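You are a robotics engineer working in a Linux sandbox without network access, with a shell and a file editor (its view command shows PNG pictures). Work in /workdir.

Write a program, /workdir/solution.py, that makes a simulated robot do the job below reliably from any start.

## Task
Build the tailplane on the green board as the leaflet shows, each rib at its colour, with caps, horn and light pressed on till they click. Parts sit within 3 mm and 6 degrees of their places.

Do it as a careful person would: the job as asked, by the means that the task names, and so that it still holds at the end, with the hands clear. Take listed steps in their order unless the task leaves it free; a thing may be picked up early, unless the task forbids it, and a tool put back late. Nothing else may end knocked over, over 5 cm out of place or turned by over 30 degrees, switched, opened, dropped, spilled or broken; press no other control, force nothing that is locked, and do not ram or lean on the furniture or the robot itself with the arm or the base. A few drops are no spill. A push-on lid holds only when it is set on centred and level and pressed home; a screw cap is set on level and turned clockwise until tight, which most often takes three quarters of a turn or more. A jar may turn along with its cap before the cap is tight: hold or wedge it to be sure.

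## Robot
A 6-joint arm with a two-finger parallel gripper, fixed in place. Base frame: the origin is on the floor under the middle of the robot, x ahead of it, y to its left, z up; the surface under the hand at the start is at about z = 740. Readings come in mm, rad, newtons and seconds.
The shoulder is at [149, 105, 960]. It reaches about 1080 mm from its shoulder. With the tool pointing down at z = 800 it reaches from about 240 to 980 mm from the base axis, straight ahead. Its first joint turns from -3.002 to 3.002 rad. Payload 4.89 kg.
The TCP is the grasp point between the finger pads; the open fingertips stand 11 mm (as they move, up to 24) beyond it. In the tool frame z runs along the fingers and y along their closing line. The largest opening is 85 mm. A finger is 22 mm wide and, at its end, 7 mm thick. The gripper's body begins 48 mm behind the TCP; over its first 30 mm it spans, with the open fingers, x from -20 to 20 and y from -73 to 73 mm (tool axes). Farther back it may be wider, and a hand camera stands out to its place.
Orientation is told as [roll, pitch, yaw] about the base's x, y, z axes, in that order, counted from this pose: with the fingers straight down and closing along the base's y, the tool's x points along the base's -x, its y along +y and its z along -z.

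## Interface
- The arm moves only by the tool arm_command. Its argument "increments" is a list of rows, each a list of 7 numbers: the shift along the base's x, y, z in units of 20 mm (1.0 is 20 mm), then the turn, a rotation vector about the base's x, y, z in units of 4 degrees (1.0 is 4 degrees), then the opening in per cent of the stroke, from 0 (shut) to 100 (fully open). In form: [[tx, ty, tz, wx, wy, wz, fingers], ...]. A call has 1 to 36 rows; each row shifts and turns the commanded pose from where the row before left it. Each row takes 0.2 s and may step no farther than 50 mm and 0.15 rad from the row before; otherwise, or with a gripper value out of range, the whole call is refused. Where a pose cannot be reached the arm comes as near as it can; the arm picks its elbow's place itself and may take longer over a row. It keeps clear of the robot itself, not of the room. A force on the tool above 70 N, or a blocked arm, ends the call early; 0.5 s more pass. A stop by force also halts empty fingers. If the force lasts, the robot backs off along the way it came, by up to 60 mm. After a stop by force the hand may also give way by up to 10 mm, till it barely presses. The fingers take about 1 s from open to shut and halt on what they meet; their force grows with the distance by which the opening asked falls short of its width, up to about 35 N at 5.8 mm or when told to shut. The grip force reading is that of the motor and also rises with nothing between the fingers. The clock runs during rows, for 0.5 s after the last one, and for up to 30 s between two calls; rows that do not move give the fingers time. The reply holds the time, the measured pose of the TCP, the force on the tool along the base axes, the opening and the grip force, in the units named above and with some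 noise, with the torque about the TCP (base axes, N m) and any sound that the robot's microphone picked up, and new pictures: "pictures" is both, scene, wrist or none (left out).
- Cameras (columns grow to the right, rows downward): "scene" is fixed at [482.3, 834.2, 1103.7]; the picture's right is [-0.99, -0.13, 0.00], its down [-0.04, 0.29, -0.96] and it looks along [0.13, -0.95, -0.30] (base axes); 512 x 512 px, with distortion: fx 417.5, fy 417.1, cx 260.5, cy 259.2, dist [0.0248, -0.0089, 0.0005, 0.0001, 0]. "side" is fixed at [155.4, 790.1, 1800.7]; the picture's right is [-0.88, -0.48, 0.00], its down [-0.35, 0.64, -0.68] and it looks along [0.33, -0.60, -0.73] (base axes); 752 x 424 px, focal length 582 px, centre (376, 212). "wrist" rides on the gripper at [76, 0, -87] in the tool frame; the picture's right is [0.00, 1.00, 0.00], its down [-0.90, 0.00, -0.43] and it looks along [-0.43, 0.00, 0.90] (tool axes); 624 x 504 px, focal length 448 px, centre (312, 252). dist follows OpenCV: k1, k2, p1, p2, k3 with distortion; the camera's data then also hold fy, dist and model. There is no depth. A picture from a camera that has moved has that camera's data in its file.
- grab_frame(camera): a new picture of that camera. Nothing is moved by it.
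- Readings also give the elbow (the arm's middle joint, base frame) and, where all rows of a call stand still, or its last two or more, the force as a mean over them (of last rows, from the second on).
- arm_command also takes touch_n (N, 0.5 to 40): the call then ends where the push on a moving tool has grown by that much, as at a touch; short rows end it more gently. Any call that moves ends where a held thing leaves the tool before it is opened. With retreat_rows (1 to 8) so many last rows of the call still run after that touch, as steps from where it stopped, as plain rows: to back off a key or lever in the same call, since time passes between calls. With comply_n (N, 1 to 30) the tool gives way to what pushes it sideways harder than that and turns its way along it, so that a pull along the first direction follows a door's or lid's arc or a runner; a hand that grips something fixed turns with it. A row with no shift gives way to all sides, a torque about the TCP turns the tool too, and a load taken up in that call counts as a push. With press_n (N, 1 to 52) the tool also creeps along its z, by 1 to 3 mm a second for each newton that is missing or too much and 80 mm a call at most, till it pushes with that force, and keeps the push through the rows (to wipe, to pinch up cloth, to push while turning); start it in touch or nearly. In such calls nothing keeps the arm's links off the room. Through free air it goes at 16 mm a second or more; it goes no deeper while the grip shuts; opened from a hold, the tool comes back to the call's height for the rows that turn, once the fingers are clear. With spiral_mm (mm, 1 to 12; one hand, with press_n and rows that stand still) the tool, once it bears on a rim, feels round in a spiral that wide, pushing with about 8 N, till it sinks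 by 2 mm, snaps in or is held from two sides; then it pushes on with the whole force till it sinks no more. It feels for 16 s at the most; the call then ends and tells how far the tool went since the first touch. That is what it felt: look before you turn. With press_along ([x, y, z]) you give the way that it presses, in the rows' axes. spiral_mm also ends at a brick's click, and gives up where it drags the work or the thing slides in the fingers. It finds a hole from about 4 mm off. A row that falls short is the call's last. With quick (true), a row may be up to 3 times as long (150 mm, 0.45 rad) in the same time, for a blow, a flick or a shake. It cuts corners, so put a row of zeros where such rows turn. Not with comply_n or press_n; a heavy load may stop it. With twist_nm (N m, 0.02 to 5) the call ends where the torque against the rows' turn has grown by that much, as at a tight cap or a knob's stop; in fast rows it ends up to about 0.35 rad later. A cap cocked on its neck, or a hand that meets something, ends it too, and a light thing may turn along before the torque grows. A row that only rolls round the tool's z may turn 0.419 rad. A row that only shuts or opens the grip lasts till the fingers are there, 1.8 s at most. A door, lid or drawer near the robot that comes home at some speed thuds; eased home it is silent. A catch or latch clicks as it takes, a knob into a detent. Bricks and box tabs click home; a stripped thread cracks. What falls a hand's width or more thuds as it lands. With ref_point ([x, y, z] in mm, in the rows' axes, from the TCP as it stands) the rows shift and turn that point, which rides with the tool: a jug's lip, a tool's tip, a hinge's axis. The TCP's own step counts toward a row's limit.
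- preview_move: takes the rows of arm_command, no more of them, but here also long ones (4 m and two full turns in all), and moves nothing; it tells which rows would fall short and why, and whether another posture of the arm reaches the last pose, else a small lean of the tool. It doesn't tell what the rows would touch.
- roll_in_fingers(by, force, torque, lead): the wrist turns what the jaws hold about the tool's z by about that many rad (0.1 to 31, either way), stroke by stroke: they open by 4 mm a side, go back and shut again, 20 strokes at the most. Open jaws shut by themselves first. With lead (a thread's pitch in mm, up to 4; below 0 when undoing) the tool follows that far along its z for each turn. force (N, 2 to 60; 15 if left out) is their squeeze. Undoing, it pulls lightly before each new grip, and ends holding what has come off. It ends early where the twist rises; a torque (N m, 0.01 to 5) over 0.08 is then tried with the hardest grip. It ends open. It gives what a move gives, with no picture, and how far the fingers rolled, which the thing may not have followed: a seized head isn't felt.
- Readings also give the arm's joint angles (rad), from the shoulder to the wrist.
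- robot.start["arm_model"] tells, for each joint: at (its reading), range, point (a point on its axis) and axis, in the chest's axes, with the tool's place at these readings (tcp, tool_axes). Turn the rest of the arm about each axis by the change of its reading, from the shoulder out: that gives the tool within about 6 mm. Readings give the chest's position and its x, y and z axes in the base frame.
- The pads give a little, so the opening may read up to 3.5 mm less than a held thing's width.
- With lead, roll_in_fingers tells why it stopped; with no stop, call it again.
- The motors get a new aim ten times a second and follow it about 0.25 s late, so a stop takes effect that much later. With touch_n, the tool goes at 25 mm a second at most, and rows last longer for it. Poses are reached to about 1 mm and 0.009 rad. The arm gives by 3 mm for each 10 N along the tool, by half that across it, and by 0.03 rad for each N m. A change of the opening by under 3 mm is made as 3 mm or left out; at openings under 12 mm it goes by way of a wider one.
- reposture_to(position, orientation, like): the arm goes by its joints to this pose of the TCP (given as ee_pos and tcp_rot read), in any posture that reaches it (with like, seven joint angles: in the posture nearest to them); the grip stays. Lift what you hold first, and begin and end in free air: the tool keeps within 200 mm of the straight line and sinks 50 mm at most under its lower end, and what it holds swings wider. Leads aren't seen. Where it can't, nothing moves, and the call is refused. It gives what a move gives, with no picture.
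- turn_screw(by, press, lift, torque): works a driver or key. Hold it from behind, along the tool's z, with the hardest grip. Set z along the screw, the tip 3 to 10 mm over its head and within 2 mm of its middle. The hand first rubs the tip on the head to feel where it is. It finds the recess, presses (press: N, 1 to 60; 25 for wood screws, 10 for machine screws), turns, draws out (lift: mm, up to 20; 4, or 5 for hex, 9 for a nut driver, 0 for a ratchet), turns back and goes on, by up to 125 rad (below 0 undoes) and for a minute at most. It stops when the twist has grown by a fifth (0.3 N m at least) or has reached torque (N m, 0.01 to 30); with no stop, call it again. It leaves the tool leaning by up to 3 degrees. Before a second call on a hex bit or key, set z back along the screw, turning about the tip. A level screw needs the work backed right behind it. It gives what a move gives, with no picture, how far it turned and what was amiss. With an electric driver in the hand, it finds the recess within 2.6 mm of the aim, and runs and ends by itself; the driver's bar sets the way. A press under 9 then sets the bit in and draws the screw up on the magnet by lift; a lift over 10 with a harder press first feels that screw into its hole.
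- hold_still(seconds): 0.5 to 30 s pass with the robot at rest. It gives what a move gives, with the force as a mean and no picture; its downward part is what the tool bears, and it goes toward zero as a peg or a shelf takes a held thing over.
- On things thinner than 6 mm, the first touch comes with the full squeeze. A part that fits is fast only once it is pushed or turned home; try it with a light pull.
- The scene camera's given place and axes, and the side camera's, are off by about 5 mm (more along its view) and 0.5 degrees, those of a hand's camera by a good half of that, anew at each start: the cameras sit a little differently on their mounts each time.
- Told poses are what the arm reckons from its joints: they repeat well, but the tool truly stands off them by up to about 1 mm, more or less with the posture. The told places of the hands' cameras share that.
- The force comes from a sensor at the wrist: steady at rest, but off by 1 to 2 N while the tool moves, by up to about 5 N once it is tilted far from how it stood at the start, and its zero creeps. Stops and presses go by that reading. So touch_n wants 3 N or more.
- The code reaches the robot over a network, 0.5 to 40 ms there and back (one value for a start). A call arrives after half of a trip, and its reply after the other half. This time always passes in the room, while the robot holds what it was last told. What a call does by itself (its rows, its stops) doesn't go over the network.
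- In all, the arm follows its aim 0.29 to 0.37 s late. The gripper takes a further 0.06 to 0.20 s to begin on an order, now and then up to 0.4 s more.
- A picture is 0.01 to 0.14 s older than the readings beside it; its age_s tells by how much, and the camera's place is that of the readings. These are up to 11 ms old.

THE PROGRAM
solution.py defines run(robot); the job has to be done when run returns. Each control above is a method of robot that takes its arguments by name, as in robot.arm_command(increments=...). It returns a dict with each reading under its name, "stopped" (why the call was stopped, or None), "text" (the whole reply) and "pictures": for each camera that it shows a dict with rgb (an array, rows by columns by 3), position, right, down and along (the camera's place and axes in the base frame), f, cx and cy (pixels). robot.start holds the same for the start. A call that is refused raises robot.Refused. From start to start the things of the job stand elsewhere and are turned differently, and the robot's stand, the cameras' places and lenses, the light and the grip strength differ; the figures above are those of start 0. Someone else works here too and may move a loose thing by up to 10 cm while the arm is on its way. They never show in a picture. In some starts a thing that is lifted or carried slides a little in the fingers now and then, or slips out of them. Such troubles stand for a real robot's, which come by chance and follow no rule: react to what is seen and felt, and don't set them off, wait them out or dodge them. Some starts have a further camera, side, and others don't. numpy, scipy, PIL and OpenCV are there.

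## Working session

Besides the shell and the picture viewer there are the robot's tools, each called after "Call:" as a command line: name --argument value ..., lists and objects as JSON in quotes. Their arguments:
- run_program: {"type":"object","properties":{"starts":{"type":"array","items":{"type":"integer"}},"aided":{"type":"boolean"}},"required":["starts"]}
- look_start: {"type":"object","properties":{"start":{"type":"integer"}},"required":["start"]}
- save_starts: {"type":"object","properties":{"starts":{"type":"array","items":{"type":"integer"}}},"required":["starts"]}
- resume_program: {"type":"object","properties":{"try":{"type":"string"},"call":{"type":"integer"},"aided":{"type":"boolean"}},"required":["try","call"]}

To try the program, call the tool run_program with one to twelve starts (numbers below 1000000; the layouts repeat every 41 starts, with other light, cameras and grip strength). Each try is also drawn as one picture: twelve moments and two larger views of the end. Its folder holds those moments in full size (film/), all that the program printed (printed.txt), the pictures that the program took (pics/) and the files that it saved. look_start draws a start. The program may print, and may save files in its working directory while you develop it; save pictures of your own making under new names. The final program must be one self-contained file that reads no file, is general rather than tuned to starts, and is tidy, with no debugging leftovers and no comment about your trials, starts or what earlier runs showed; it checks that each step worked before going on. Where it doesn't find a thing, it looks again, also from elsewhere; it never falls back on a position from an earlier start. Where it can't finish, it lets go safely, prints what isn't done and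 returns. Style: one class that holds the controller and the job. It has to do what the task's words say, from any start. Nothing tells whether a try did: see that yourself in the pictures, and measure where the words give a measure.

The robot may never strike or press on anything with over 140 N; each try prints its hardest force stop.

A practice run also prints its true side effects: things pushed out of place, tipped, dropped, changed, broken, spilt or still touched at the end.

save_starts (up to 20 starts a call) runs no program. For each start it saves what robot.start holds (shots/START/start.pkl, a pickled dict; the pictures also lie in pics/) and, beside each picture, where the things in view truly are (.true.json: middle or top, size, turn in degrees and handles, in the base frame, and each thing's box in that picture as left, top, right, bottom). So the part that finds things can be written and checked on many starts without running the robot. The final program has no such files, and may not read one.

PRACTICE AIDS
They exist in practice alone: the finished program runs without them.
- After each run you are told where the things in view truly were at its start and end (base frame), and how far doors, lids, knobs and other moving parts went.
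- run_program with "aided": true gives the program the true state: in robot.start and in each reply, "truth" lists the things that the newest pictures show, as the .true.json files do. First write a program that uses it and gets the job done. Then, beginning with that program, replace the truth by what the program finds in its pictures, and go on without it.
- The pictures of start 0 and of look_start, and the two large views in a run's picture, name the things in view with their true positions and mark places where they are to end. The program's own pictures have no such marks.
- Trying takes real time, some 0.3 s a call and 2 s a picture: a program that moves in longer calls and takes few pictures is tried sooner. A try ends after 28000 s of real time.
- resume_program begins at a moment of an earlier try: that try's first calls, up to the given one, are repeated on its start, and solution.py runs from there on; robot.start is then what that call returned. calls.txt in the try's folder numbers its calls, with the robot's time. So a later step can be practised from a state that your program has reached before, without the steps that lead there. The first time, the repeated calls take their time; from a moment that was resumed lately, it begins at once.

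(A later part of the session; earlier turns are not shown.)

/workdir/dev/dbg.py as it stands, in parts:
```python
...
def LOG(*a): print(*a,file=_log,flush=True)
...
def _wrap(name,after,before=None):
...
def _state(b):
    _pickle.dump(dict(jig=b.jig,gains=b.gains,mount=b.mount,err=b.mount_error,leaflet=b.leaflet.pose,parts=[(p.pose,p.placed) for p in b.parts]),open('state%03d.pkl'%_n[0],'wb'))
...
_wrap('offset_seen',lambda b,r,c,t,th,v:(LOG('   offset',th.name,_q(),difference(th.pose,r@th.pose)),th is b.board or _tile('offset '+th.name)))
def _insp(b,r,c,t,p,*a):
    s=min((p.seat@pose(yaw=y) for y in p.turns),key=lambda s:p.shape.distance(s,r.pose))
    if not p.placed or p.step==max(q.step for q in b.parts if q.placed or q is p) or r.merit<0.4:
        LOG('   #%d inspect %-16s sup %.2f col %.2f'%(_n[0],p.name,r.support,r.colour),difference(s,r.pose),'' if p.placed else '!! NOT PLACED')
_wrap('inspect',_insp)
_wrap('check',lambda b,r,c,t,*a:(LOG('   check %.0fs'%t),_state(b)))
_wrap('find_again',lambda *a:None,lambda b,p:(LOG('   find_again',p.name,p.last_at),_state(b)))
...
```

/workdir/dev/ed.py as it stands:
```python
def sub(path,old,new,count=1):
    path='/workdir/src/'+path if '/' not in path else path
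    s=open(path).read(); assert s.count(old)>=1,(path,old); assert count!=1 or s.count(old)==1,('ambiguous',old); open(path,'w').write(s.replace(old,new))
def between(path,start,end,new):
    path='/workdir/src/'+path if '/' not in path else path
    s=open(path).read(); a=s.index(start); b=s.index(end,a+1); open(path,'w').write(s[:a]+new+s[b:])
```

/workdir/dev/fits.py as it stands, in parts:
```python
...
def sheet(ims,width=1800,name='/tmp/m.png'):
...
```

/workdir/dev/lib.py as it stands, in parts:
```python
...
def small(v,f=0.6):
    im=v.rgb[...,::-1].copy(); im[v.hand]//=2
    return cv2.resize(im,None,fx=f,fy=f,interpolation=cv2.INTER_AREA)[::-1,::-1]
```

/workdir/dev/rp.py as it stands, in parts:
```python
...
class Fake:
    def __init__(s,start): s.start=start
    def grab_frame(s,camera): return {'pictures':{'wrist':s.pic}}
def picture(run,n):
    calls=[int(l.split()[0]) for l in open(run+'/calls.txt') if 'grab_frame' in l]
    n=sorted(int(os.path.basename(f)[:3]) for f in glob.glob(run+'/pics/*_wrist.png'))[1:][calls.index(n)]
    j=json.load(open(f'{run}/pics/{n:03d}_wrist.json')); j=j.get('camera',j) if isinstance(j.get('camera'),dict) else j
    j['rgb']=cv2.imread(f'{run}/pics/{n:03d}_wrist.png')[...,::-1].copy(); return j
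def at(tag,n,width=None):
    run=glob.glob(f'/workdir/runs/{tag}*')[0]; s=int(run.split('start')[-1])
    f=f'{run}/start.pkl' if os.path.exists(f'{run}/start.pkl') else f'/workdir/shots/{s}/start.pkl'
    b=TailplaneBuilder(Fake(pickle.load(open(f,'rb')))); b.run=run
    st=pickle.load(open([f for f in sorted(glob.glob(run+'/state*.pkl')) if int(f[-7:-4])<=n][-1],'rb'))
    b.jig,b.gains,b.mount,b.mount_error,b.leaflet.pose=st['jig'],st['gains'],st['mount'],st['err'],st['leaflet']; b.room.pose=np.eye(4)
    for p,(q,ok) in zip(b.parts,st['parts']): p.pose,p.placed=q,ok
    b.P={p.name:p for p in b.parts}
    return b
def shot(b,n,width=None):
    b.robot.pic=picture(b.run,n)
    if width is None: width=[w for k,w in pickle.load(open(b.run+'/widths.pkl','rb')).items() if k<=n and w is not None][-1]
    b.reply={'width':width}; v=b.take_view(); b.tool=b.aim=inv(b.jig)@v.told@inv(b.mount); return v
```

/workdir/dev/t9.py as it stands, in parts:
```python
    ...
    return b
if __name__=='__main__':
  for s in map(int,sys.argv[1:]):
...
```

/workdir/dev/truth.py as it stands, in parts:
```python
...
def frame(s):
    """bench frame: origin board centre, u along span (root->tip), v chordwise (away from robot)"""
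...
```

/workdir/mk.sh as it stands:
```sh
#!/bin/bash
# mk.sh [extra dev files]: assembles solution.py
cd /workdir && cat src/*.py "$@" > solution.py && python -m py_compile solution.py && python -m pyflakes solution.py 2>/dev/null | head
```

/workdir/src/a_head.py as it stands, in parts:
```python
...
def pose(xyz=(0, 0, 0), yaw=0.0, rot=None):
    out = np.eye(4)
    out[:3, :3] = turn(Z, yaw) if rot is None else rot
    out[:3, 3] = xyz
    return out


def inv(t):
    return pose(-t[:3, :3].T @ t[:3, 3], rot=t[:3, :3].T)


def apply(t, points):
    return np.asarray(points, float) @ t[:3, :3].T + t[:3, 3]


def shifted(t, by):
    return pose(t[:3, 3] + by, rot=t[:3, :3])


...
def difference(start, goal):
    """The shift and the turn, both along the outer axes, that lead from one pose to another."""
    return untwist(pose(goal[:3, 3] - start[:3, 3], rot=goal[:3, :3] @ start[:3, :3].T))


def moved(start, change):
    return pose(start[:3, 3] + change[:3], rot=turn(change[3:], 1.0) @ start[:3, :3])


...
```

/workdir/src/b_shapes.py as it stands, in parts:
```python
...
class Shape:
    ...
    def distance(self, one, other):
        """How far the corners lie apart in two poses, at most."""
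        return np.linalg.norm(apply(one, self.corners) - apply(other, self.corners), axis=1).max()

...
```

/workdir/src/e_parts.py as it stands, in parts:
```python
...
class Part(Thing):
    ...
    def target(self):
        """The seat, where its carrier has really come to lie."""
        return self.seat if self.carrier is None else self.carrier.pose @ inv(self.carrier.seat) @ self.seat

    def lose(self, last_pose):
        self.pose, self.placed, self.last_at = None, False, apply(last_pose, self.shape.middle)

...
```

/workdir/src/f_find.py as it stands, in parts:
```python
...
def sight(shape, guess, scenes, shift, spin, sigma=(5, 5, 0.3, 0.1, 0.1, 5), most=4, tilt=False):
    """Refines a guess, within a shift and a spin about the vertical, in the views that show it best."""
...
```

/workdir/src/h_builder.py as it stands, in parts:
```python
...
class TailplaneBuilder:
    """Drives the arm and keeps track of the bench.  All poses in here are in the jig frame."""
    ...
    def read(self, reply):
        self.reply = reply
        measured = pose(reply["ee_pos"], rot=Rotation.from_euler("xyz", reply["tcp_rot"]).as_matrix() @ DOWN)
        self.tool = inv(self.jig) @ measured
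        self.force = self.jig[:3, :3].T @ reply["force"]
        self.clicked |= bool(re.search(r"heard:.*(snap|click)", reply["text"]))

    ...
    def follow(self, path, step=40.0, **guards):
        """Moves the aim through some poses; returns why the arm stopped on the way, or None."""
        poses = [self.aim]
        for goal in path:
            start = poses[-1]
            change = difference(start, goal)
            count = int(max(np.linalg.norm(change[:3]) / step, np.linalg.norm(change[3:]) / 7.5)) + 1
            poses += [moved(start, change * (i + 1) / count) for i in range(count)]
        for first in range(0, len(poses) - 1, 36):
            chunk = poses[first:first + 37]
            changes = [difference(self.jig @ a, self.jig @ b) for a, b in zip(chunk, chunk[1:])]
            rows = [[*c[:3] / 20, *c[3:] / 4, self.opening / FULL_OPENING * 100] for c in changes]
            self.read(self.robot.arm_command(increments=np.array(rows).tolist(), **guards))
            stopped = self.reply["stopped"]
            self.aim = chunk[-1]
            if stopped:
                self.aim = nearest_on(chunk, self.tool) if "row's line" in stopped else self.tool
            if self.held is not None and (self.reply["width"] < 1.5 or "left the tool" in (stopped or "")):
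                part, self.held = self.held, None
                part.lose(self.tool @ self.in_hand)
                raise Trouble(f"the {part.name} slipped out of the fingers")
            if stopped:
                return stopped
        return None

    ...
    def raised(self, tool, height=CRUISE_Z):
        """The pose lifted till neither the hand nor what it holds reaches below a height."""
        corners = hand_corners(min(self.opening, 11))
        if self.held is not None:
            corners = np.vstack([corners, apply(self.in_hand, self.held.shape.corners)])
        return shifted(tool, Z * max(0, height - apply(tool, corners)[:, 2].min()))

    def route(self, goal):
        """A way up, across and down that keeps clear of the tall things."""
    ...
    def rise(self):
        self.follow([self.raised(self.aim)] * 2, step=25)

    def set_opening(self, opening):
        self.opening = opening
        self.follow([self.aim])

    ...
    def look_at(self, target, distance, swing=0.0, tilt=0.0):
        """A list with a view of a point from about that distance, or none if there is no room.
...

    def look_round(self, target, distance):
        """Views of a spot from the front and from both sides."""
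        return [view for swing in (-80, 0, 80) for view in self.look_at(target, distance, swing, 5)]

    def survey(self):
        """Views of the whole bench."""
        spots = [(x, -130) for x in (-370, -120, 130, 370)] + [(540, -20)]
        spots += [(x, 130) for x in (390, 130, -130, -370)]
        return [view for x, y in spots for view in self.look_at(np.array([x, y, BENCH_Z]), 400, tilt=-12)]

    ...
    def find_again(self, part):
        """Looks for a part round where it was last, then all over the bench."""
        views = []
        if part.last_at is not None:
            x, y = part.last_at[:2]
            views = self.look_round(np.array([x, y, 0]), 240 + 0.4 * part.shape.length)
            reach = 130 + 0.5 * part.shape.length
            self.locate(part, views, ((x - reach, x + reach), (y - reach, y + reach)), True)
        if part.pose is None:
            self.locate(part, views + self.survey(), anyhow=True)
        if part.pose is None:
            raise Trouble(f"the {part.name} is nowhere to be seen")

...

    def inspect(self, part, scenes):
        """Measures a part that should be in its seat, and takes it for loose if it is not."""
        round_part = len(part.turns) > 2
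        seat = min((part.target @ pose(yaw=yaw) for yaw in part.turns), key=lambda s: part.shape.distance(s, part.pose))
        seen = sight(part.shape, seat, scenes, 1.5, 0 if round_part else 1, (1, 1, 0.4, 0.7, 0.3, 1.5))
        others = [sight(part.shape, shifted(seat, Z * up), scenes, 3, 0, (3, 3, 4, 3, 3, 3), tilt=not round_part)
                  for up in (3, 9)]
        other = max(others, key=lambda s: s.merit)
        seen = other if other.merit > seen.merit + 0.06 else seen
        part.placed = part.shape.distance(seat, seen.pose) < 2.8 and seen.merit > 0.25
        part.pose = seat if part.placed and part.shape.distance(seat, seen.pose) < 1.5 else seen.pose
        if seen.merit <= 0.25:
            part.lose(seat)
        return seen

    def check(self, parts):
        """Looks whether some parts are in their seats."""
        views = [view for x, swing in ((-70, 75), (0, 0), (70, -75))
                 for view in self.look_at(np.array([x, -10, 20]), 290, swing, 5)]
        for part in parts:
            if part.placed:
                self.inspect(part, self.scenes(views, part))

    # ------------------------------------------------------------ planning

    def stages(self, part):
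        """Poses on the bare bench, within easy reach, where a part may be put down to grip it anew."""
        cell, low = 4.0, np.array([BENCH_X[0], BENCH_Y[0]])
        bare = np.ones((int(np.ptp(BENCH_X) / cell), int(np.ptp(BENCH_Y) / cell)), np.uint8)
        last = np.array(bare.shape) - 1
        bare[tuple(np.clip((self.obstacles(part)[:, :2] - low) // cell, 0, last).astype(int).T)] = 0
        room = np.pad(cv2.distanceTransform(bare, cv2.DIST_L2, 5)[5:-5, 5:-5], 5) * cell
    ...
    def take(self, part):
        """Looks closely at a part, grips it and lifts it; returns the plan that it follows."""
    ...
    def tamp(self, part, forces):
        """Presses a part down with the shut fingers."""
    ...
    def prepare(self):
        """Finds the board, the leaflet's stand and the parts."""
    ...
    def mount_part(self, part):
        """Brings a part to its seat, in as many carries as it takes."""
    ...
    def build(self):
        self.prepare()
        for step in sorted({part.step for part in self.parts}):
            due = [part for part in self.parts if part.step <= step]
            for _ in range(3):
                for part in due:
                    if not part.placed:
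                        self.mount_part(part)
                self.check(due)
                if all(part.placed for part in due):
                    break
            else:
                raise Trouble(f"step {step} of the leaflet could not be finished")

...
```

View /workdir/runs/014_start2/film.png

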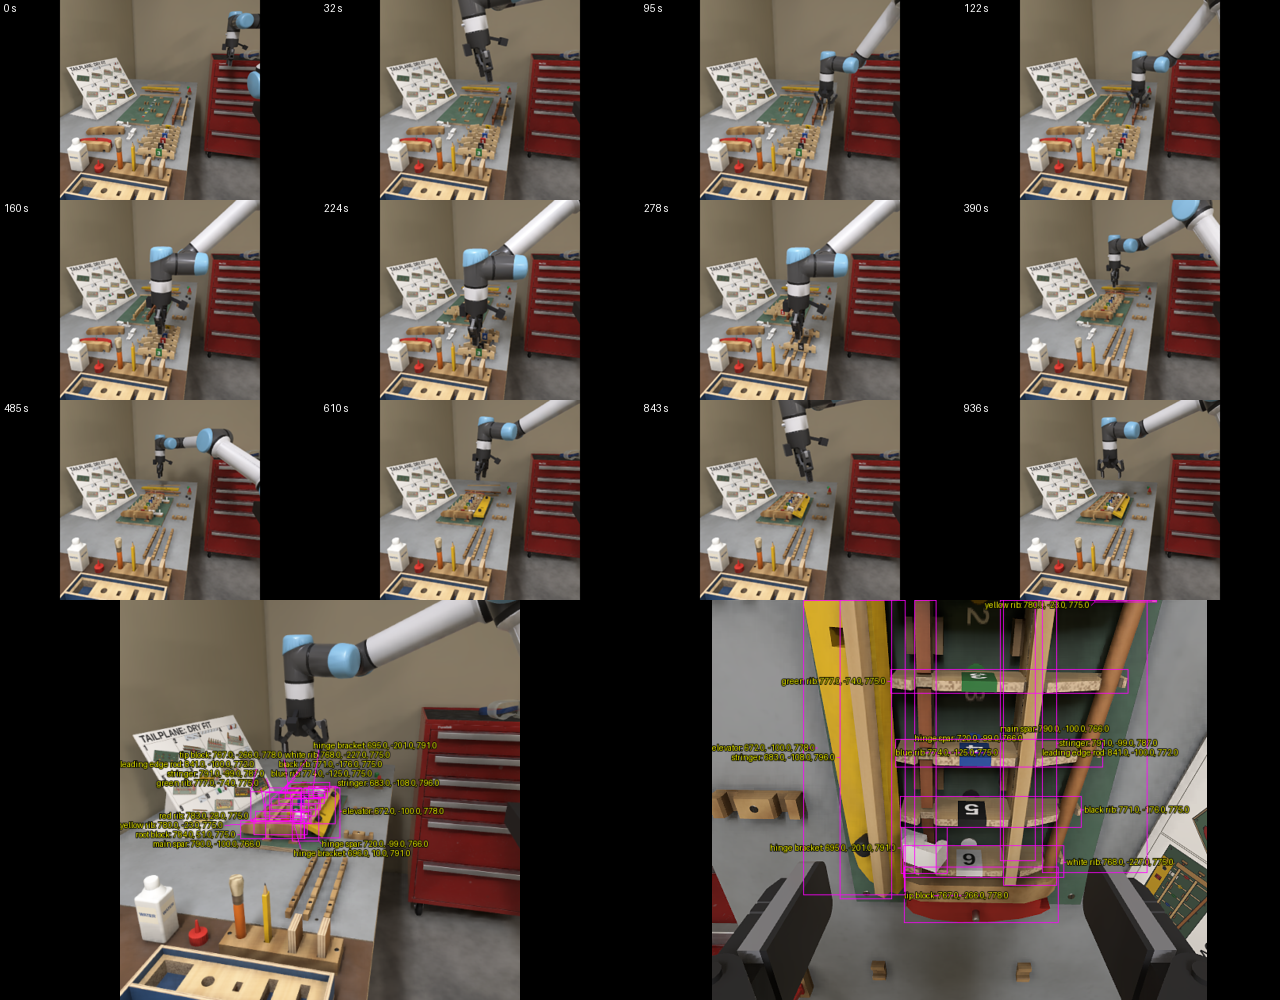

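```bash
cd /workdir; grep -n -A200 '== root block' runs/014_start8/log.txt | grep -v -e 'offset board' -e ' took ' | cut -c1-170 | head -90
```

```text
101:== root block (after #167, t=307)
102-   plan cost 14.8 w 20 open 52 tip [60.  0. 19.] lean 36 30 skew goal [-262.5 -226.   -12.     0.     0.   180. ] 3.8s
103-   #170 confirm sup 0.87 col 1.00 [ 0.3 -0.2  0.1  0.   0.   0. ]
105-   #178 gauge sup 0.86 col 1.00 [-0.6  0.   0.7 -0.  -0.2  0.3] +- [0.4 0.1 0.2 0.4 0.3 0.2] w 19.9 0.2s
106-      #181 {'touch_n': 9} tcp [-334.6 -225.7   28.7] F [ 0.3 -0.2  3. ] T [-3. 10.  0.] w 19.9  
107-   lower drop 0 short -0.7 off [ 0.2  0.3 -0.1 -0.  -0.4  0. ]
108:== root block (after #183, t=345)
109-   plan cost 9.3 w 20 open 34 tip [20.   0.  23.5] lean 0 0  goal [-151.    0.    6.    0.    0.   90.] 0.3s
110-   #185 confirm sup 0.79 col 1.00 [1.2 0.2 0.2 0.  0.  0.2]
112-   #192 gauge sup 0.85 col 1.00 [-0.9 -0.3  0.1  0.1 -0.   0.3] +- [0.1 0.1 0.3 0.5 0.2 0.1] w 19.9 0.2s
114-      #197 {'touch_n': 9} tcp [-151.2   19.8   61.6] F [-0.2  0.1 -0.9] T [-1. -1.  1.] w 19.9  
115-   lower drop 8 short 0.1 off [-0.3  0.6  8.   0.2  0.  -0.2]
116-== tip block (after #199, t=369)
117-   plan cost 12.4 w 51 open 65 tip [  4.  -15.4  22.5] lean 0 0  goal [151.   0.   6.   0.   0.  90.] 0.6s
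118-   #201 confirm sup 0.66 col 1.00 [-0.3 -0.4 -0.1 -0.  -0.  -0.1]
120-   #208 gauge sup 0.67 col 1.00 [ 0.5  0.1 -0.3  0.5 -0.1  0.4] +- [0.1 0.  0.2 0.2 0.2 0.1] w 50.9 0.4s
122-      #211 {'touch_n': 9} tcp [165.9   2.9  58.4] F [-0.1  0.8 -0.1] T [-1. -0.  1.] w 50.9  
123-   lower drop 9 short -0.1 off [-0.2 -0.5  8.9  0.1  0.1 -0. ]
124-   #220 inspect root block       sup 0.92 col 1.00 [ 0.   0.2  0.2 -0.1  0.5  0.1] 
125-   #220 inspect tip block        sup 0.78 col 1.00 [-0.4  0.2  0.2  0.   1.1  0.1] 
126-   check 4s
127-== root bracket (after #220, t=415)
128-   plan cost 2.6 w 32 open 46 tip [-5.   0.   9.5] lean 0 0  goal [-102.  -35.   10.    0.    0.   90.] 0.6s
129-   #222 confirm sup 0.84 col 1.00 [ 0.2  0.1  0.   0.  -0.  -0.3]
131-   #229 gauge sup 0.68 col 0.51 [ 0.8  0.2  0.1 -0.3  0.  -0. ] +- [0.2 0.2 0.3 0.3 0.3 0.3] w 31.9 0.2s
133-      #232 {'touch_n': 9} tcp [-101.1  -40.    43.4] F [-0.4 -0.5  3.3] T [-7. -3.  4.] w 31.9  
134-   lower drop 0 short 0.4 off [ 0.1 -0.1  0.4  0.1 -0.1 -0.2]
135-== tip bracket (after #234, t=440)
136-   plan cost 2.4 w 32 open 46 tip [-5.   0.   9.5] lean 0 0  goal [102. -35.  10.   0.   0.  90.] 0.7s
137-   #236 confirm sup 0.83 col 1.00 [-0.1 -0.3  0.   0.   0.   0.1]
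138-   !! #241 take: the fingers missed the tip bracket
139-   find_again tip bracket [-316.5   59.5    2.1]
140-   #248 locate tip bracket       sup 0.84 col 1.00 [-395.8   28.7  -11.9   -0.     0.  -120.6] 1s
141-== tip bracket (after #248, t=472)
142-   plan cost 2.4 w 32 open 46 tip [-5.   0.   9.5] lean 0 0  goal [102. -35.  10.   0.   0.  90.] 0.2s
143-   #250 confirm sup 0.87 col 1.00 [-0.1 -0.5  0.1  0.   0.   0. ]
145-   #257 gauge sup 0.67 col 0.85 [ 0.1  0.2 -0.  -0.1 -0.  -0.2] +- [0.2 0.1 0.3 0.3 0.3 0.2] w 31.9 0.2s
147-      #260 {'touch_n': 9} tcp [101.8 -39.7  43.6] F [-1.  -0.4  3.5] T [-12.  -8.   4.] w 31.9  
148-   lower drop 0 short 0.6 off [-0.1  0.6  0.6  0.2  0.2 -0. ]
149-   #268 inspect root bracket     sup 0.72 col 1.00 [-0.1 -0.2  0.1  0.   0.   0.3] 
150-   #268 inspect tip bracket      sup 0.75 col 0.78 [ 0.3  0.1  0.1  0.  -0.1 -0.5] 
151-   check 4s
152-== elevator (after #268, t=514)
153-   plan cost 16.6 w 48 open 62 tip [45.  -1.2  7.5] lean 30 30  goal [  0. -85.  16.   0.   0.   0.] 0.5s
154-   #270 confirm sup 0.85 col 1.00 [-0.1  1.1 -0.1  0.  -0.  -0.1]
156-   #279 gauge sup 0.69 col 0.90 [ 1.   0.3 -0.7  0.3  0.1  0. ] +- [0.1 0.1 0.1 0.3 0.1 0.2] w 47.3 0.4s
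158-      #282 {'touch_n': 9} tcp [ 53.4 -85.4  42.2] F [-0.7 -0.1  2.8] T [ 1. -7.  7.] w 47.3  
159-   lower drop 0 short 0.2 off [-0.1  0.8  0.4  0.3  0.2 -0.1]
160-   #290 inspect tip block        sup 0.82 col 1.00 [-2.3 -0.3  2.3  0.3  1.9  0.2] !! NOT PLACED
161-   #290 inspect elevator         sup 0.75 col 1.00 [-0.5  0.4  1.1  0.3  0.1  0. ] 
162-   check 5s
163-== tip block (after #290, t=560)
164-   plan cost 18.9 w 51 open 83 tip [  4.  -15.4  22.5] lean 22 0 skew goal [151.   0.   6.   0.   0.  90.] 5.0s
165-   #292 confirm sup 0.55 col 1.00 [ 2.1  0.4  0.  -0.  -0.  -0.5]
166-   !! #298 take: the fingers missed the tip block
167-   find_again tip block [167.   12.2  27.8]
168-   #305 locate tip block         sup 0.28 col 1.00 [126.9  -1.1  28.8  67.8  70.3  68. ] 6s
169-   #323 locate tip block         sup 0.23 col 1.00 [161.9  -0.6 -12.2  -0.   -0.   89.2] 12s
170-   !! #323 find_again: the tip block is nowhere to be seen
171-   find_again tip block [167.   12.2  27.8]
172-   #330 locate tip block         sup 0.29 col 1.00 [126.9  -1.2  28.8  67.8  70.3  68. ] 6s
173-   #348 locate tip block         sup 0.22 col 1.00 [157.5   3.7 -12.    0.    0.   86. ] 12s
174-   !! #348 find_again: the tip block is nowhere to be seen
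175-   find_again tip block [167.   12.2  27.8]
176-   #355 locate tip block         sup 0.29 col 1.00 [127.5  -2.4  28.8  68.4  69.4  67.1] 7s
177-   #373 locate tip block         sup 0.25 col 0.94 [164.3  -0.8 -12.1  -0.   -0.   88.9] 12s
178-   !! #373 find_again: the tip block is nowhere to be seen
179-   find_again tip block [167.   12.2  27.8]
180-   #380 locate tip block         sup 0.27 col 1.00 [126.7  -2.1  28.8  67.7  70.4  68.1] 7s
181-   #398 locate tip block         sup 0.23 col 1.00 [156.9   4.3 -12.   -0.   -0.   86.4] 13s
182-   !! #398 find_again: the tip block is nowhere to be seen
183-   #405 inspect elevator         sup 0.75 col 1.00 [-0.7  0.1  0.7  0.7 -0.1  0.1] 
184-   check 5s
185-   find_again tip block [167.   12.2  27.8]
186-   #411 locate tip block         sup 0.29 col 1.00 [126.9  -1.1  28.9  67.8  70.3  68. ] 7s
187-   #429 locate tip block         sup 0.24 col 0.95 [164.5  -0.6 -12.1  -0.    0.   89.1] 12s
188-   !! #429 find_again: the tip block is nowhere to be seen
189-   find_again tip block [167.   12.2  27.8]
190-   #436 locate tip block         sup 0.34 col 1.00 [127.6  -1.   28.8  68.4  69.4  67.1] 7s
191-== tip block (after #436, t=916)
192-   !! #436 next_carry: there is no way to grip the tip block
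193-   !! #436 take: there is no way to grip the tip block
194-== tip block (after #437, t=947)
195-   !! #437 next_carry: there is no way to grip the tip block
196-   !! #437 take: there is no way to grip the tip block
197-== tip block (after #438, t=975)
198-   !! #438 next_carry: there is no way to grip the tip block
199-   !! #438 take: there is no way to grip the tip block
200-== tip block (after #439, t=1003)
201-   !! #439 next_carry: there is no way to grip the tip block
```

```bash
cd /workdir/dev; python - <<'EOF'
from ed import *
between('h_builder.py','    def inspect(self','    # ------------------------------------------------------------ planning','''    def misfit(self, part, views):
        """Measures a part that should be in its seat; returns how far it is off, a degree counting 0.5 mm."""
        round_part, scenes = len(part.turns) > 2, self.scenes(views, part)
        seat = min((part.target @ pose(yaw=yaw) for yaw in part.turns), key=lambda s: part.shape.distance(s, part.pose))
        seen = sight(part.shape, seat, scenes, 1.5, 0 if round_part else 1, (1, 1, 0.4, 1.5, 0.3, 1.5))
        others = [sight(part.shape, shifted(seat, Z * up), scenes, 3, 0, (3, 3, 4, 3, 3, 3), tilt=not round_part)
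                  for up in (3, 9)]
        other = max(others, key=lambda s: s.merit)
        seen = other if other.merit > seen.merit + 0.06 else seen
        if seen.merit < 0.25:
            return np.inf
        ends = [part.shape.middle + side * X * np.ptp(part.shape.corners[:, 0]) / 2 for side in (-1, 1)]
        off = max(*np.linalg.norm(apply(seen.pose, ends) - apply(seat, ends), axis=1),
                  0.5 * np.linalg.norm(difference(seat, seen.pose)[3:]))
        part.pose = seat if off < 1.5 else seen.pose
        return off

    def check(self, parts, step):
        """Looks whether some parts are in their seats, closely where in doubt, and presses home what stands proud."""
        views = [view for x, swing in ((-70, 75), (0, 0), (70, -75))
                 for view in self.look_at(np.array([x, -10, 20]), 290, swing, 5)]
        for part in parts:
            limit = 3.0 if part.step == step else 6.0
            if not part.placed or part.carrier or self.misfit(part, views) < limit - 0.5:
                continue
            for pressed in (False, True):
                off = self.misfit(part, self.look_round(apply(part.seat, part.shape.middle), 170 + 0.3 * part.shape.length))
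                if pressed or not limit < off < 12:
                    break
                self.tamp(part, [10])
            part.placed = off < limit
            if off == np.inf:
                part.lose(part.seat)

''')
between('h_builder.py','    def look_round(self','    def survey','''    def look_round(self, target, distance):
        """Views of a spot from three sides and from above."""
        return [view for swing, tilt in ((-120, 5), (0, 10), (0, -22), (120, 5))
                for view in self.look_at(target, distance, swing, tilt)]

''')
sub('h_builder.py','self.check(due)','self.check(due, step)')
sub('h_builder.py','240 + 0.4 * part.shape.length','310 + 0.3 * part.shape.length')
sub('h_builder.py','''                part.lose(self.tool @ self.in_hand)
''','''                row = np.argmin([np.linalg.norm((t - self.tool)[:3, 3]) for t in chunk])
                part.lose(chunk[max(row - 2, 0)] @ self.in_hand)
''')
sub('e_parts.py','''        return self.seat if self.carrier is None else self.carrier.pose @ inv(self.carrier.seat) @ self.seat''','''        if self.carrier is None or not self.carrier.placed:
            return self.seat
        return self.carrier.pose @ inv(self.carrier.seat) @ self.seat''')
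between('/workdir/dev/dbg.py','def _insp(',"_wrap('check'","""def _insp(b,r,c,t,p,v):
    s=min((p.seat@pose(yaw=y) for y in p.turns),key=lambda s:p.shape.distance(s,p.pose))
    if r>1.5 or p.step==max(q.step for q in b.parts if q.placed or q is p):
        LOG('   #%d misfit %-16s %.1f'%(_n[0],p.name,r),difference(s,p.pose),len(v),'!!' if r>2.5 else '')
_wrap('misfit',_insp)
""")
EOF
cat > e8.py <<'EOF'

# drops parts on purpose, without picking them up again
import random as _random
def _drop(b,plan,share):
    part=b.held; hover=b.raised(plan.goal@inv(b.in_hand)); path=b.route(hover)
    poses=[b.aim]
    for g in path:
        s=poses[-1]; c=difference(s,g); n=int(max(np.linalg.norm(c[:3])/40,np.linalg.norm(c[3:])/7.5))+1
        poses+=[moved(s,c*(i+1)/n) for i in range(n)]
    k=max(2,int(share*(len(poses)-1))); poses=(poses+[poses[-1]]*3)[max(0,k+3-36):k+4]
    if np.linalg.norm((poses[0]-b.aim)[:3,3])>1: b.follow([poses[0]])
    ch=[difference(b.jig@p,b.jig@q) for p,q in zip(poses,poses[1:])]
    rows=[[*c[:3]/20,*c[3:]/4,0.0 if i<len(ch)-4 else min(100,(b.reply['width']+14)/0.85)] for i,c in enumerate(ch)]
    b.opening=rows[-1][-1]*0.85; b.read(b.robot.arm_command(increments=np.array(rows).tolist())); b.aim=poses[-1]
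    b.held=None; part.lose(poses[-3]@b.in_hand); LOG('   FORCED DROP',part.name,'%.2f'%share,part.last_at)
def _build(b):
    b.prepare(); rng=_random.Random(int(b.robot.start['ee_pos'][0]*10)); x=b.jig[0,3]
    K=0 if x<730 else 5 if x<800 else 13
    for p in b.parts[:K]: b.mount_part(p)
    rest=b.parts[K:]; rng.shuffle(rest); ribs=0
    for p in rest:
        ribs+='rib' in p.name
        if 'rib' in p.name and ribs>3: continue
        try:
            plan=b.take(p); _drop(b,plan,rng.choice([0.1,0.3,0.6,0.8,0.9,1.0]))
        except Trouble as e:
            if b.held: b.held=None; b.set_opening(60)
            b.rise(); continue
        _state(b); n=_n[0]
        b.look_round(np.r_[p.last_at[:2],0],310+0.3*p.shape.length)
        print(repr((p.name,n,_n[0],p.last_at.round().tolist())),file=open('drops.txt','a'))
TailplaneBuilder.build=_build
EOF
cd ..; ./mk.sh dev/dbg.py dev/e8.py; for s in 0 1 2 3 4 5 6 7 8 9 10 11; do python - <<EOF
import sys; sys.path.insert(0,'dev')
from truth import frame
print($s,[round(float(v)) for v in frame($s)],end='; ')
EOF
done
```

```text
0 [705, -100, -90]; 1 [569, -428, -135]; 2 [755, -100, -90]; 3 [855, -50, -90]; 4 [805, -150, -90]; 5 [805, -150, -90]; 6 [805, 0, -90]; 7 [569, -357, -135]; 8 [855, -100, -90]; 9 [705, -150, -90]; 10 [755, 150, -90]; 11 [705, -150, -90]; 
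```

Call:
run_program --starts '[9,10,4]'

```text
start 9: the program ran to its end; ended at 732 s after 300 calls; force stops 0; side effects: none; picture: runs/015_start9/film.png
truly, at the start (base frame, mm): main spar middle [495.0, -150.0, 758.0], turned -90.0 degrees; hinge spar middle [539.0, -150.0, 758.0], turned -90.0 degrees; red rib middle [576.0, 204.0, 761.0], turned -90.0 degrees; yellow rib middle [574.0, 93.0, 761.0], turned -90.0 degrees; green rib middle [571.0, 278.0, 761.0], turned -90.0 degrees; blue rib middle [569.0, 167.0, 761.0], turned -90.0 degrees; black rib middle [566.0, 241.0, 761.0], turned -90.0 degrees; white rib middle [564.0, 130.0, 761.0], turned -90.0 degrees; root block middle [835.0, 206.0, 757.0], turned 91.0 degrees; tip block middle [776.0, 275.0, 760.0], turned -91.0 degrees; hinge bracket middle [963.0, 50.0, 754.0], turned 87.0 degrees; hinge bracket middle [795.0, 97.0, 754.0], turned 16.0 degrees; elevator middle [762.0, -643.0, 746.0], turned 11.0 degrees; stringer middle [677.0, -371.0, 745.0], turned -3.0 degrees; stringer middle [690.0, -410.0, 745.0], turned -2.0 degrees; leading edge rod middle [686.0, -529.0, 746.0], turned 7.0 degrees
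truly, at the end (base frame, mm): main spar middle [703.0, -151.0, 793.0], turned -89.0 degrees; hinge spar middle [694.0, -143.0, 777.0], turned -88.0 degrees; red rib middle [700.0, -8.0, 755.0], turned 83.0 degrees; yellow rib middle [574.0, 93.0, 761.0], turned -90.0 degrees; green rib middle [596.0, 246.0, 771.0], turned -90.0 degrees; blue rib middle [569.0, 167.0, 761.0], turned -90.0 degrees; black rib middle [566.0, 240.0, 761.0], turned -90.0 degrees; white rib middle [564.0, 130.0, 761.0], turned -90.0 degrees; root block middle [840.0, 247.0, 750.0], turned 1.0 degrees; tip block middle [779.0, -158.0, 777.0], turned -110.0 degrees; hinge bracket middle [585.0, -252.0, 769.0], turned -120.0 degrees; hinge bracket middle [819.0, 103.0, 749.0], turned 103.0 degrees; elevator middle [693.0, -232.0, 771.0], turned -54.0 degrees; stringer middle [667.0, -187.0, 785.0], turned -91.0 degrees; stringer middle [731.0, -426.0, 745.0], turned -16.0 degrees; leading edge rod middle [683.0, -525.0, 746.0], turned 6.0 degrees
Not in place: main spar, hinge spar, red rib, yellow rib, green rib, blue rib, black rib, white rib, root block, tip block, root bracket, tip bracket, elevator, root cap, tip cap, front stringer, rear stringer, leading edge rod, light, horn.

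start 10: the program ran to its end; ended at 775 s after 337 calls; force stops 0; side effects: none; picture: runs/015_start10/film.png
truly, at the start (base frame, mm): main spar middle [545.0, 150.0, 758.0], turned -90.0 degrees; hinge spar middle [589.0, 150.0, 758.0], turned -90.0 degrees; red rib middle [626.0, 504.0, 761.0], turned -90.0 degrees; yellow rib middle [624.0, 393.0, 761.0], turned -90.0 degrees; green rib middle [621.0, 578.0, 761.0], turned -90.0 degrees; blue rib middle [619.0, 467.0, 761.0], turned -90.0 degrees; black rib middle [616.0, 541.0, 761.0], turned -90.0 degrees; white rib middle [614.0, 430.0, 761.0], turned -90.0 degrees; root block middle [816.0, 390.0, 757.0], turned -84.0 degrees; tip block middle [823.0, 521.0, 760.0], turned -90.0 degrees; hinge bracket middle [916.0, 235.0, 754.0], turned 171.0 degrees; hinge bracket middle [993.0, 420.0, 754.0], turned -60.0 degrees; elevator middle [859.0, -338.0, 746.0], turned -10.0 degrees; stringer middle [746.0, -94.0, 745.0], turned 3.0 degrees; stringer middle [766.0, -132.0, 745.0], turned 1.0 degrees; leading edge rod middle [775.0, -199.0, 748.0], turned -8.0 degrees
truly, at the end (base frame, mm): main spar middle [790.0, 150.0, 766.0], turned -90.0 degrees; hinge spar middle [720.0, 150.0, 766.0], turned -90.0 degrees; red rib middle [782.0, 278.0, 775.0], turned -90.0 degrees; yellow rib middle [779.0, 226.0, 775.0], turned -90.0 degrees; green rib middle [777.0, 175.0, 776.0], turned -90.0 degrees; blue rib middle [760.0, 151.0, 791.0], turned 5.0 degrees; black rib middle [652.0, 507.0, 757.0], turned 9.0 degrees; white rib middle [707.0, 249.0, 786.0], turned -90.0 degrees; root block middle [821.0, 413.0, 750.0], turned -74.0 degrees; tip block middle [867.0, 458.0,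 760.0], turned -89.0 degrees; hinge bracket middle [774.0, 5.0, 768.0], turned -92.0 degrees; hinge bracket middle [720.0, 427.0, 749.0], turned -64.0 degrees; elevator middle [859.0, -338.0, 746.0], turned -12.0 degrees; stringer middle [792.0, 149.0, 787.0], turned 91.0 degrees; stringer middle [762.0, -133.0, 745.0], turned 1.0 degrees; leading edge rod middle [842.0, 152.0, 766.0], turned 85.0 degrees
Not in place: blue rib, black rib, white rib, root block, tip block, root bracket, tip bracket, elevator, root cap, tip cap, front stringer, rear stringer, leading edge rod, light, horn.

start 4: the program ran to its end; ended at 634 s after 317 calls; force stops 0; side effects: none; picture: runs/015_start4/film.png
truly, at the start (base frame, mm): main spar middle [595.0, -150.0, 758.0], turned -90.0 degrees; hinge spar middle [639.0, -150.0, 758.0], turned -90.0 degrees; red rib middle [676.0, 204.0, 761.0], turned -90.0 degrees; yellow rib middle [674.0, 93.0, 761.0], turned -90.0 degrees; green rib middle [671.0, 278.0, 761.0], turned -90.0 degrees; blue rib middle [669.0, 167.0, 761.0], turned -90.0 degrees; black rib middle [666.0, 241.0, 761.0], turned -90.0 degrees; white rib middle [664.0, 130.0, 761.0], turned -90.0 degrees; root block middle [884.0, 169.0, 757.0], turned -89.0 degrees; tip block middle [848.0, 245.0, 760.0], turned -83.0 degrees; hinge bracket middle [900.0, 106.0, 754.0], turned -41.0 degrees; hinge bracket middle [943.0, -2.0, 754.0], turned -6.0 degrees; elevator middle [728.0, -563.0, 746.0], turned -2.0 degrees; stringer middle [797.0, -373.0, 745.0], turned -4.0 degrees; stringer middle [836.0, -431.0, 745.0], turned 8.0 degrees; leading edge rod middle [790.0, -481.0, 750.0], turned 0.0 degrees
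truly, at the end (base frame, mm): main spar middle [595.0, -150.0, 758.0], turned -90.0 degrees; hinge spar middle [770.0, -150.0, 766.0], turned -90.0 degrees; red rib middle [832.0, -23.0, 772.0], turned -90.0 degrees; yellow rib middle [829.0, -74.0, 772.0], turned -90.0 degrees; green rib middle [827.0, -125.0, 772.0], turned -90.0 degrees; blue rib middle [824.0, -176.0, 772.0], turned -90.0 degrees; black rib middle [821.0, -224.0, 773.0], turned -87.0 degrees; white rib middle [819.0, -278.0, 773.0], turned -90.0 degrees; root block middle [833.0, 1.0, 772.0], turned -90.0 degrees; tip block middle [817.0, -316.0, 778.0], turned -89.0 degrees; hinge bracket middle [743.0, -252.0, 776.0], turned -90.0 degrees; hinge bracket middle [743.0, -48.0, 776.0], turned -90.0 degrees; elevator middle [717.0, -150.0, 774.0], turned -90.0 degrees; stringer middle [758.0, -202.0, 793.0], turned 63.0 degrees; stringer middle [896.0, -286.0, 775.0], turned -49.0 degrees; leading edge rod middle [911.0, -321.0, 775.0], turned -51.0 degrees
Trouble: there is no way to grip the main spar.
Trouble: there is no way to grip the main spar.
Trouble: there is no way to grip the main spar.
Trouble: there is no way to grip the main spar.
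Trouble: there is no way to grip the main spar.
Not in place: main spar, root cap, tip cap, front stringer, rear stringer, leading edge rod, light, horn.
```

```bash
cd /workdir; head -n 26 runs/015_start4/log.txt | cut -c1-150; cat runs/015*/drops.txt | tr '\n' ' '; grep -h '!! .* take\|!! .*follow' runs/015*/log.txt
```

```text
calibrated [ 804.7 -149.6  751.5    0.     0.   -89.8] [-3.6  0.7  3.2 -0.2 -0.   0. ] 0.85
   #29 locate main spar         sup 0.49 col 1.00 [   1.3 -210.    16.     0.5  180.     0. ] 10s
   #29 locate hinge spar        sup 0.57 col 1.00 [  -0.1 -166.2   -7.7    0.     0.     0. ] 0s
   #29 locate red rib           sup 0.58 col 1.00 [-353.5 -154.9   -8.    -0.    -0.    89.7] 1s
   #29 locate yellow rib        sup 0.64 col 1.00 [-243.  -154.8   -8.1    0.    -0.    90.1] 0s
   #29 locate green rib         sup 0.80 col 0.82 [-427.7 -153.4   -8.     0.    -0.    89.6] 0s
   #29 locate blue rib          sup 0.59 col 1.00 [-317.2 -154.8   -8.     0.     0.    90. ] 0s
   #29 locate black rib         sup 0.67 col 1.00 [-390.6 -153.3   -8.    -0.    -0.    89.7] 0s
   #29 locate white rib         sup 0.68 col 0.75 [-280.2 -154.6   -8.     0.    -0.    90. ] 0s
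   #29 locate tip block         sup 0.76 col 1.00 [-408.    29.8  -12.1    0.     0.    97.1] 3s
   #29 locate root bracket      sup 0.66 col 0.88 [-174.8  140.4  -12.     0.    -0.   174.4] 2s
   #29 locate tip bracket       sup 0.61 col 1.00 [-276.3  113.   -12.     0.     0.   139. ] 2s
   #29 locate elevator          sup 0.63 col 1.00 [409.3 -78.5 -11.8   0.   -0.   87.5] 3s
   #29 locate root cap          sup 0.74 col 1.00 [ 214.8 -174.9  -12.     0.    -0.    -0. ] 1s
   #29 locate tip cap           sup 0.72 col 1.00 [ 225.6 -218.3  -12.     0.    -0.     0. ] 1s
   #29 locate front stringer    sup 0.70 col 1.00 [281.   29.8 -11.8   0.   -0.   98.2] 2s
   #29 locate rear stringer     sup 0.67 col 1.00 [222.2  -9.5 -11.1  -0.    0.   85.5] 2s
   #29 locate leading edge rod  sup 0.71 col 1.00 [331.2 -16.5  -8.   -0.    0.   90. ] 1s
   #29 locate light             sup 0.81 col 1.00 [527.6 -41.  -12.   -0.   -0.    0. ] 1s
   #29 locate horn              sup 0.62 col 1.00 [ 351.6 -211.2    3.     0.     0.    90.1] 1s
   #29 locate root block        sup 0.66 col 1.00 [-317.9   52.2  -12.1   -0.     0.    90.8] 2s
== main spar (after #29, t=50)
   !! #29 next_carry: there is no way to grip the main spar
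   !! #29 take: there is no way to grip the main spar
== main spar (after #30, t=81)
   !! #30 next_carry: there is no way to grip the main spar
('black rib', 111, 119, [-274.0, -64.0, 97.0]) ('light', 133, 141, [211.0, -1.0, 89.0]) ('root block', 149, 157, [-180.0, 40.0, 97.0]) ('root cap', 165, 173, [207.0, -171.0, 88.0]) ('horn', 181, 189, [331.0, -194.0, 100.0]) ('leading edge rod', 197, 205, [-0.0, 84.0, 86.0]) ('tip bracket', 213, 222, [94.0, -52.0, 94.0]) ('elevator', 231, 237, [465.0, 103.0, 87.0]) ('front stringer', 245, 254, [-0.0, 35.0, 85.0]) ('tip cap', 262, 270, [102.0, -85.0, 88.0]) ('root bracket', 278, 286, [-192.0, -142.0, 94.0]) ('rear stringer', 294, 302, [261.0, 13.0, 85.0]) ('white rib', 311, 319, [-41.0, -15.0, 97.0]) ('blue rib', 328, 336, [26.0, 19.0, 97.0]) ('front stringer', 218, 224, [134.0, 79.0, 85.0]) ('rear stringer', 232, 240, [31.0, -33.0, 86.0]) ('root cap', 248, 256, [185.0, -159.0, 88.0]) ('tip cap', 264, 272, [102.0, -85.0, 88.0]) ('horn', 280, 288, [263.0, -160.0, 100.0]) ('leading edge rod', 296, 302, [169.0, 96.0, 76.0]) ('light', 310, 316, [445.0, -16.0, 89.0]) ('red rib', 37, 45, [-128.0, 26.0, 97.0]) ('tip bracket', 54, 62, [102.0, -62.0, 94.0]) ('root cap', 70, 78, [-102.0, -85.0, 88.0]) ('elevator', 86, 94, [57.0, -49.0, 86.0]) ('root block', 103, 111, [-341.0, 124.0, 97.0]) ('horn', 120, 128, [262.0, -226.0, 87.0]) ('green rib', 137, 145, [-351.0, -76.0, 97.0]) ('light', 154, 162, [178.0, 8.0, 89.0]) ('tip block', 178, 186, [76.0, 56.0, 100.0]) ('hinge spar', 196, 204, [-0.0, -35.0, 94.0]) ('root bracket', 221, 230, [-236.0, 81.0, 94.0]) ('main spar', 241, 249, [0.0, 35.0, 94.0]) ('leading edge rod', 257, 265, [361.0, 3.0, 86.0]) ('front stringer', 273, 281, [205.0, 29.0, 85.0]) ('rear stringer', 291, 299, [13.0, -29.0, 85.0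])    !! #124 take: the fingers met something beside the tip block
   !! #29 take: there is no way to grip the main spar
   !! #30 take: there is no way to grip the main spar
   !! #31 take: there is no way to grip the main spar
   !! #32 take: there is no way to grip the main spar
   !! #33 take: there is no way to grip the main spar
   !! #167 take: the fingers met something beside the tip cap
   !! #212 take: the fingers missed the black rib
```

```bash
cd /workdir/dev; cat > t16.py <<'EOF'
from rp import *
import sys
def drops(tag):
    run=glob.glob(f'/workdir/runs/{tag}*')[0]
    calls=[int(l.split()[0]) for l in open(run+'/calls.txt') if 'grab_frame' in l]
    return [(name,a,[c for c in calls if a<c<=b],at_) for name,a,b,at_ in map(eval,open(run+'/drops.txt'))]
if __name__=='__main__':
    ims=[]
    for tag in sys.argv[1:]:
        for name,a,cs,at_ in drops(tag):
            b=at(tag,a); v=shot(b,cs[1]); im=small(v,0.5).copy(); cv2.putText(im,f'{name} {len(cs)}',(2,14),0,0.5,(255,255,255),1,cv2.LINE_AA); ims.append(im)
    sheet(ims,1600)
EOF
python t16.py 015_start10 015_start4
```

```text
(no output)
```

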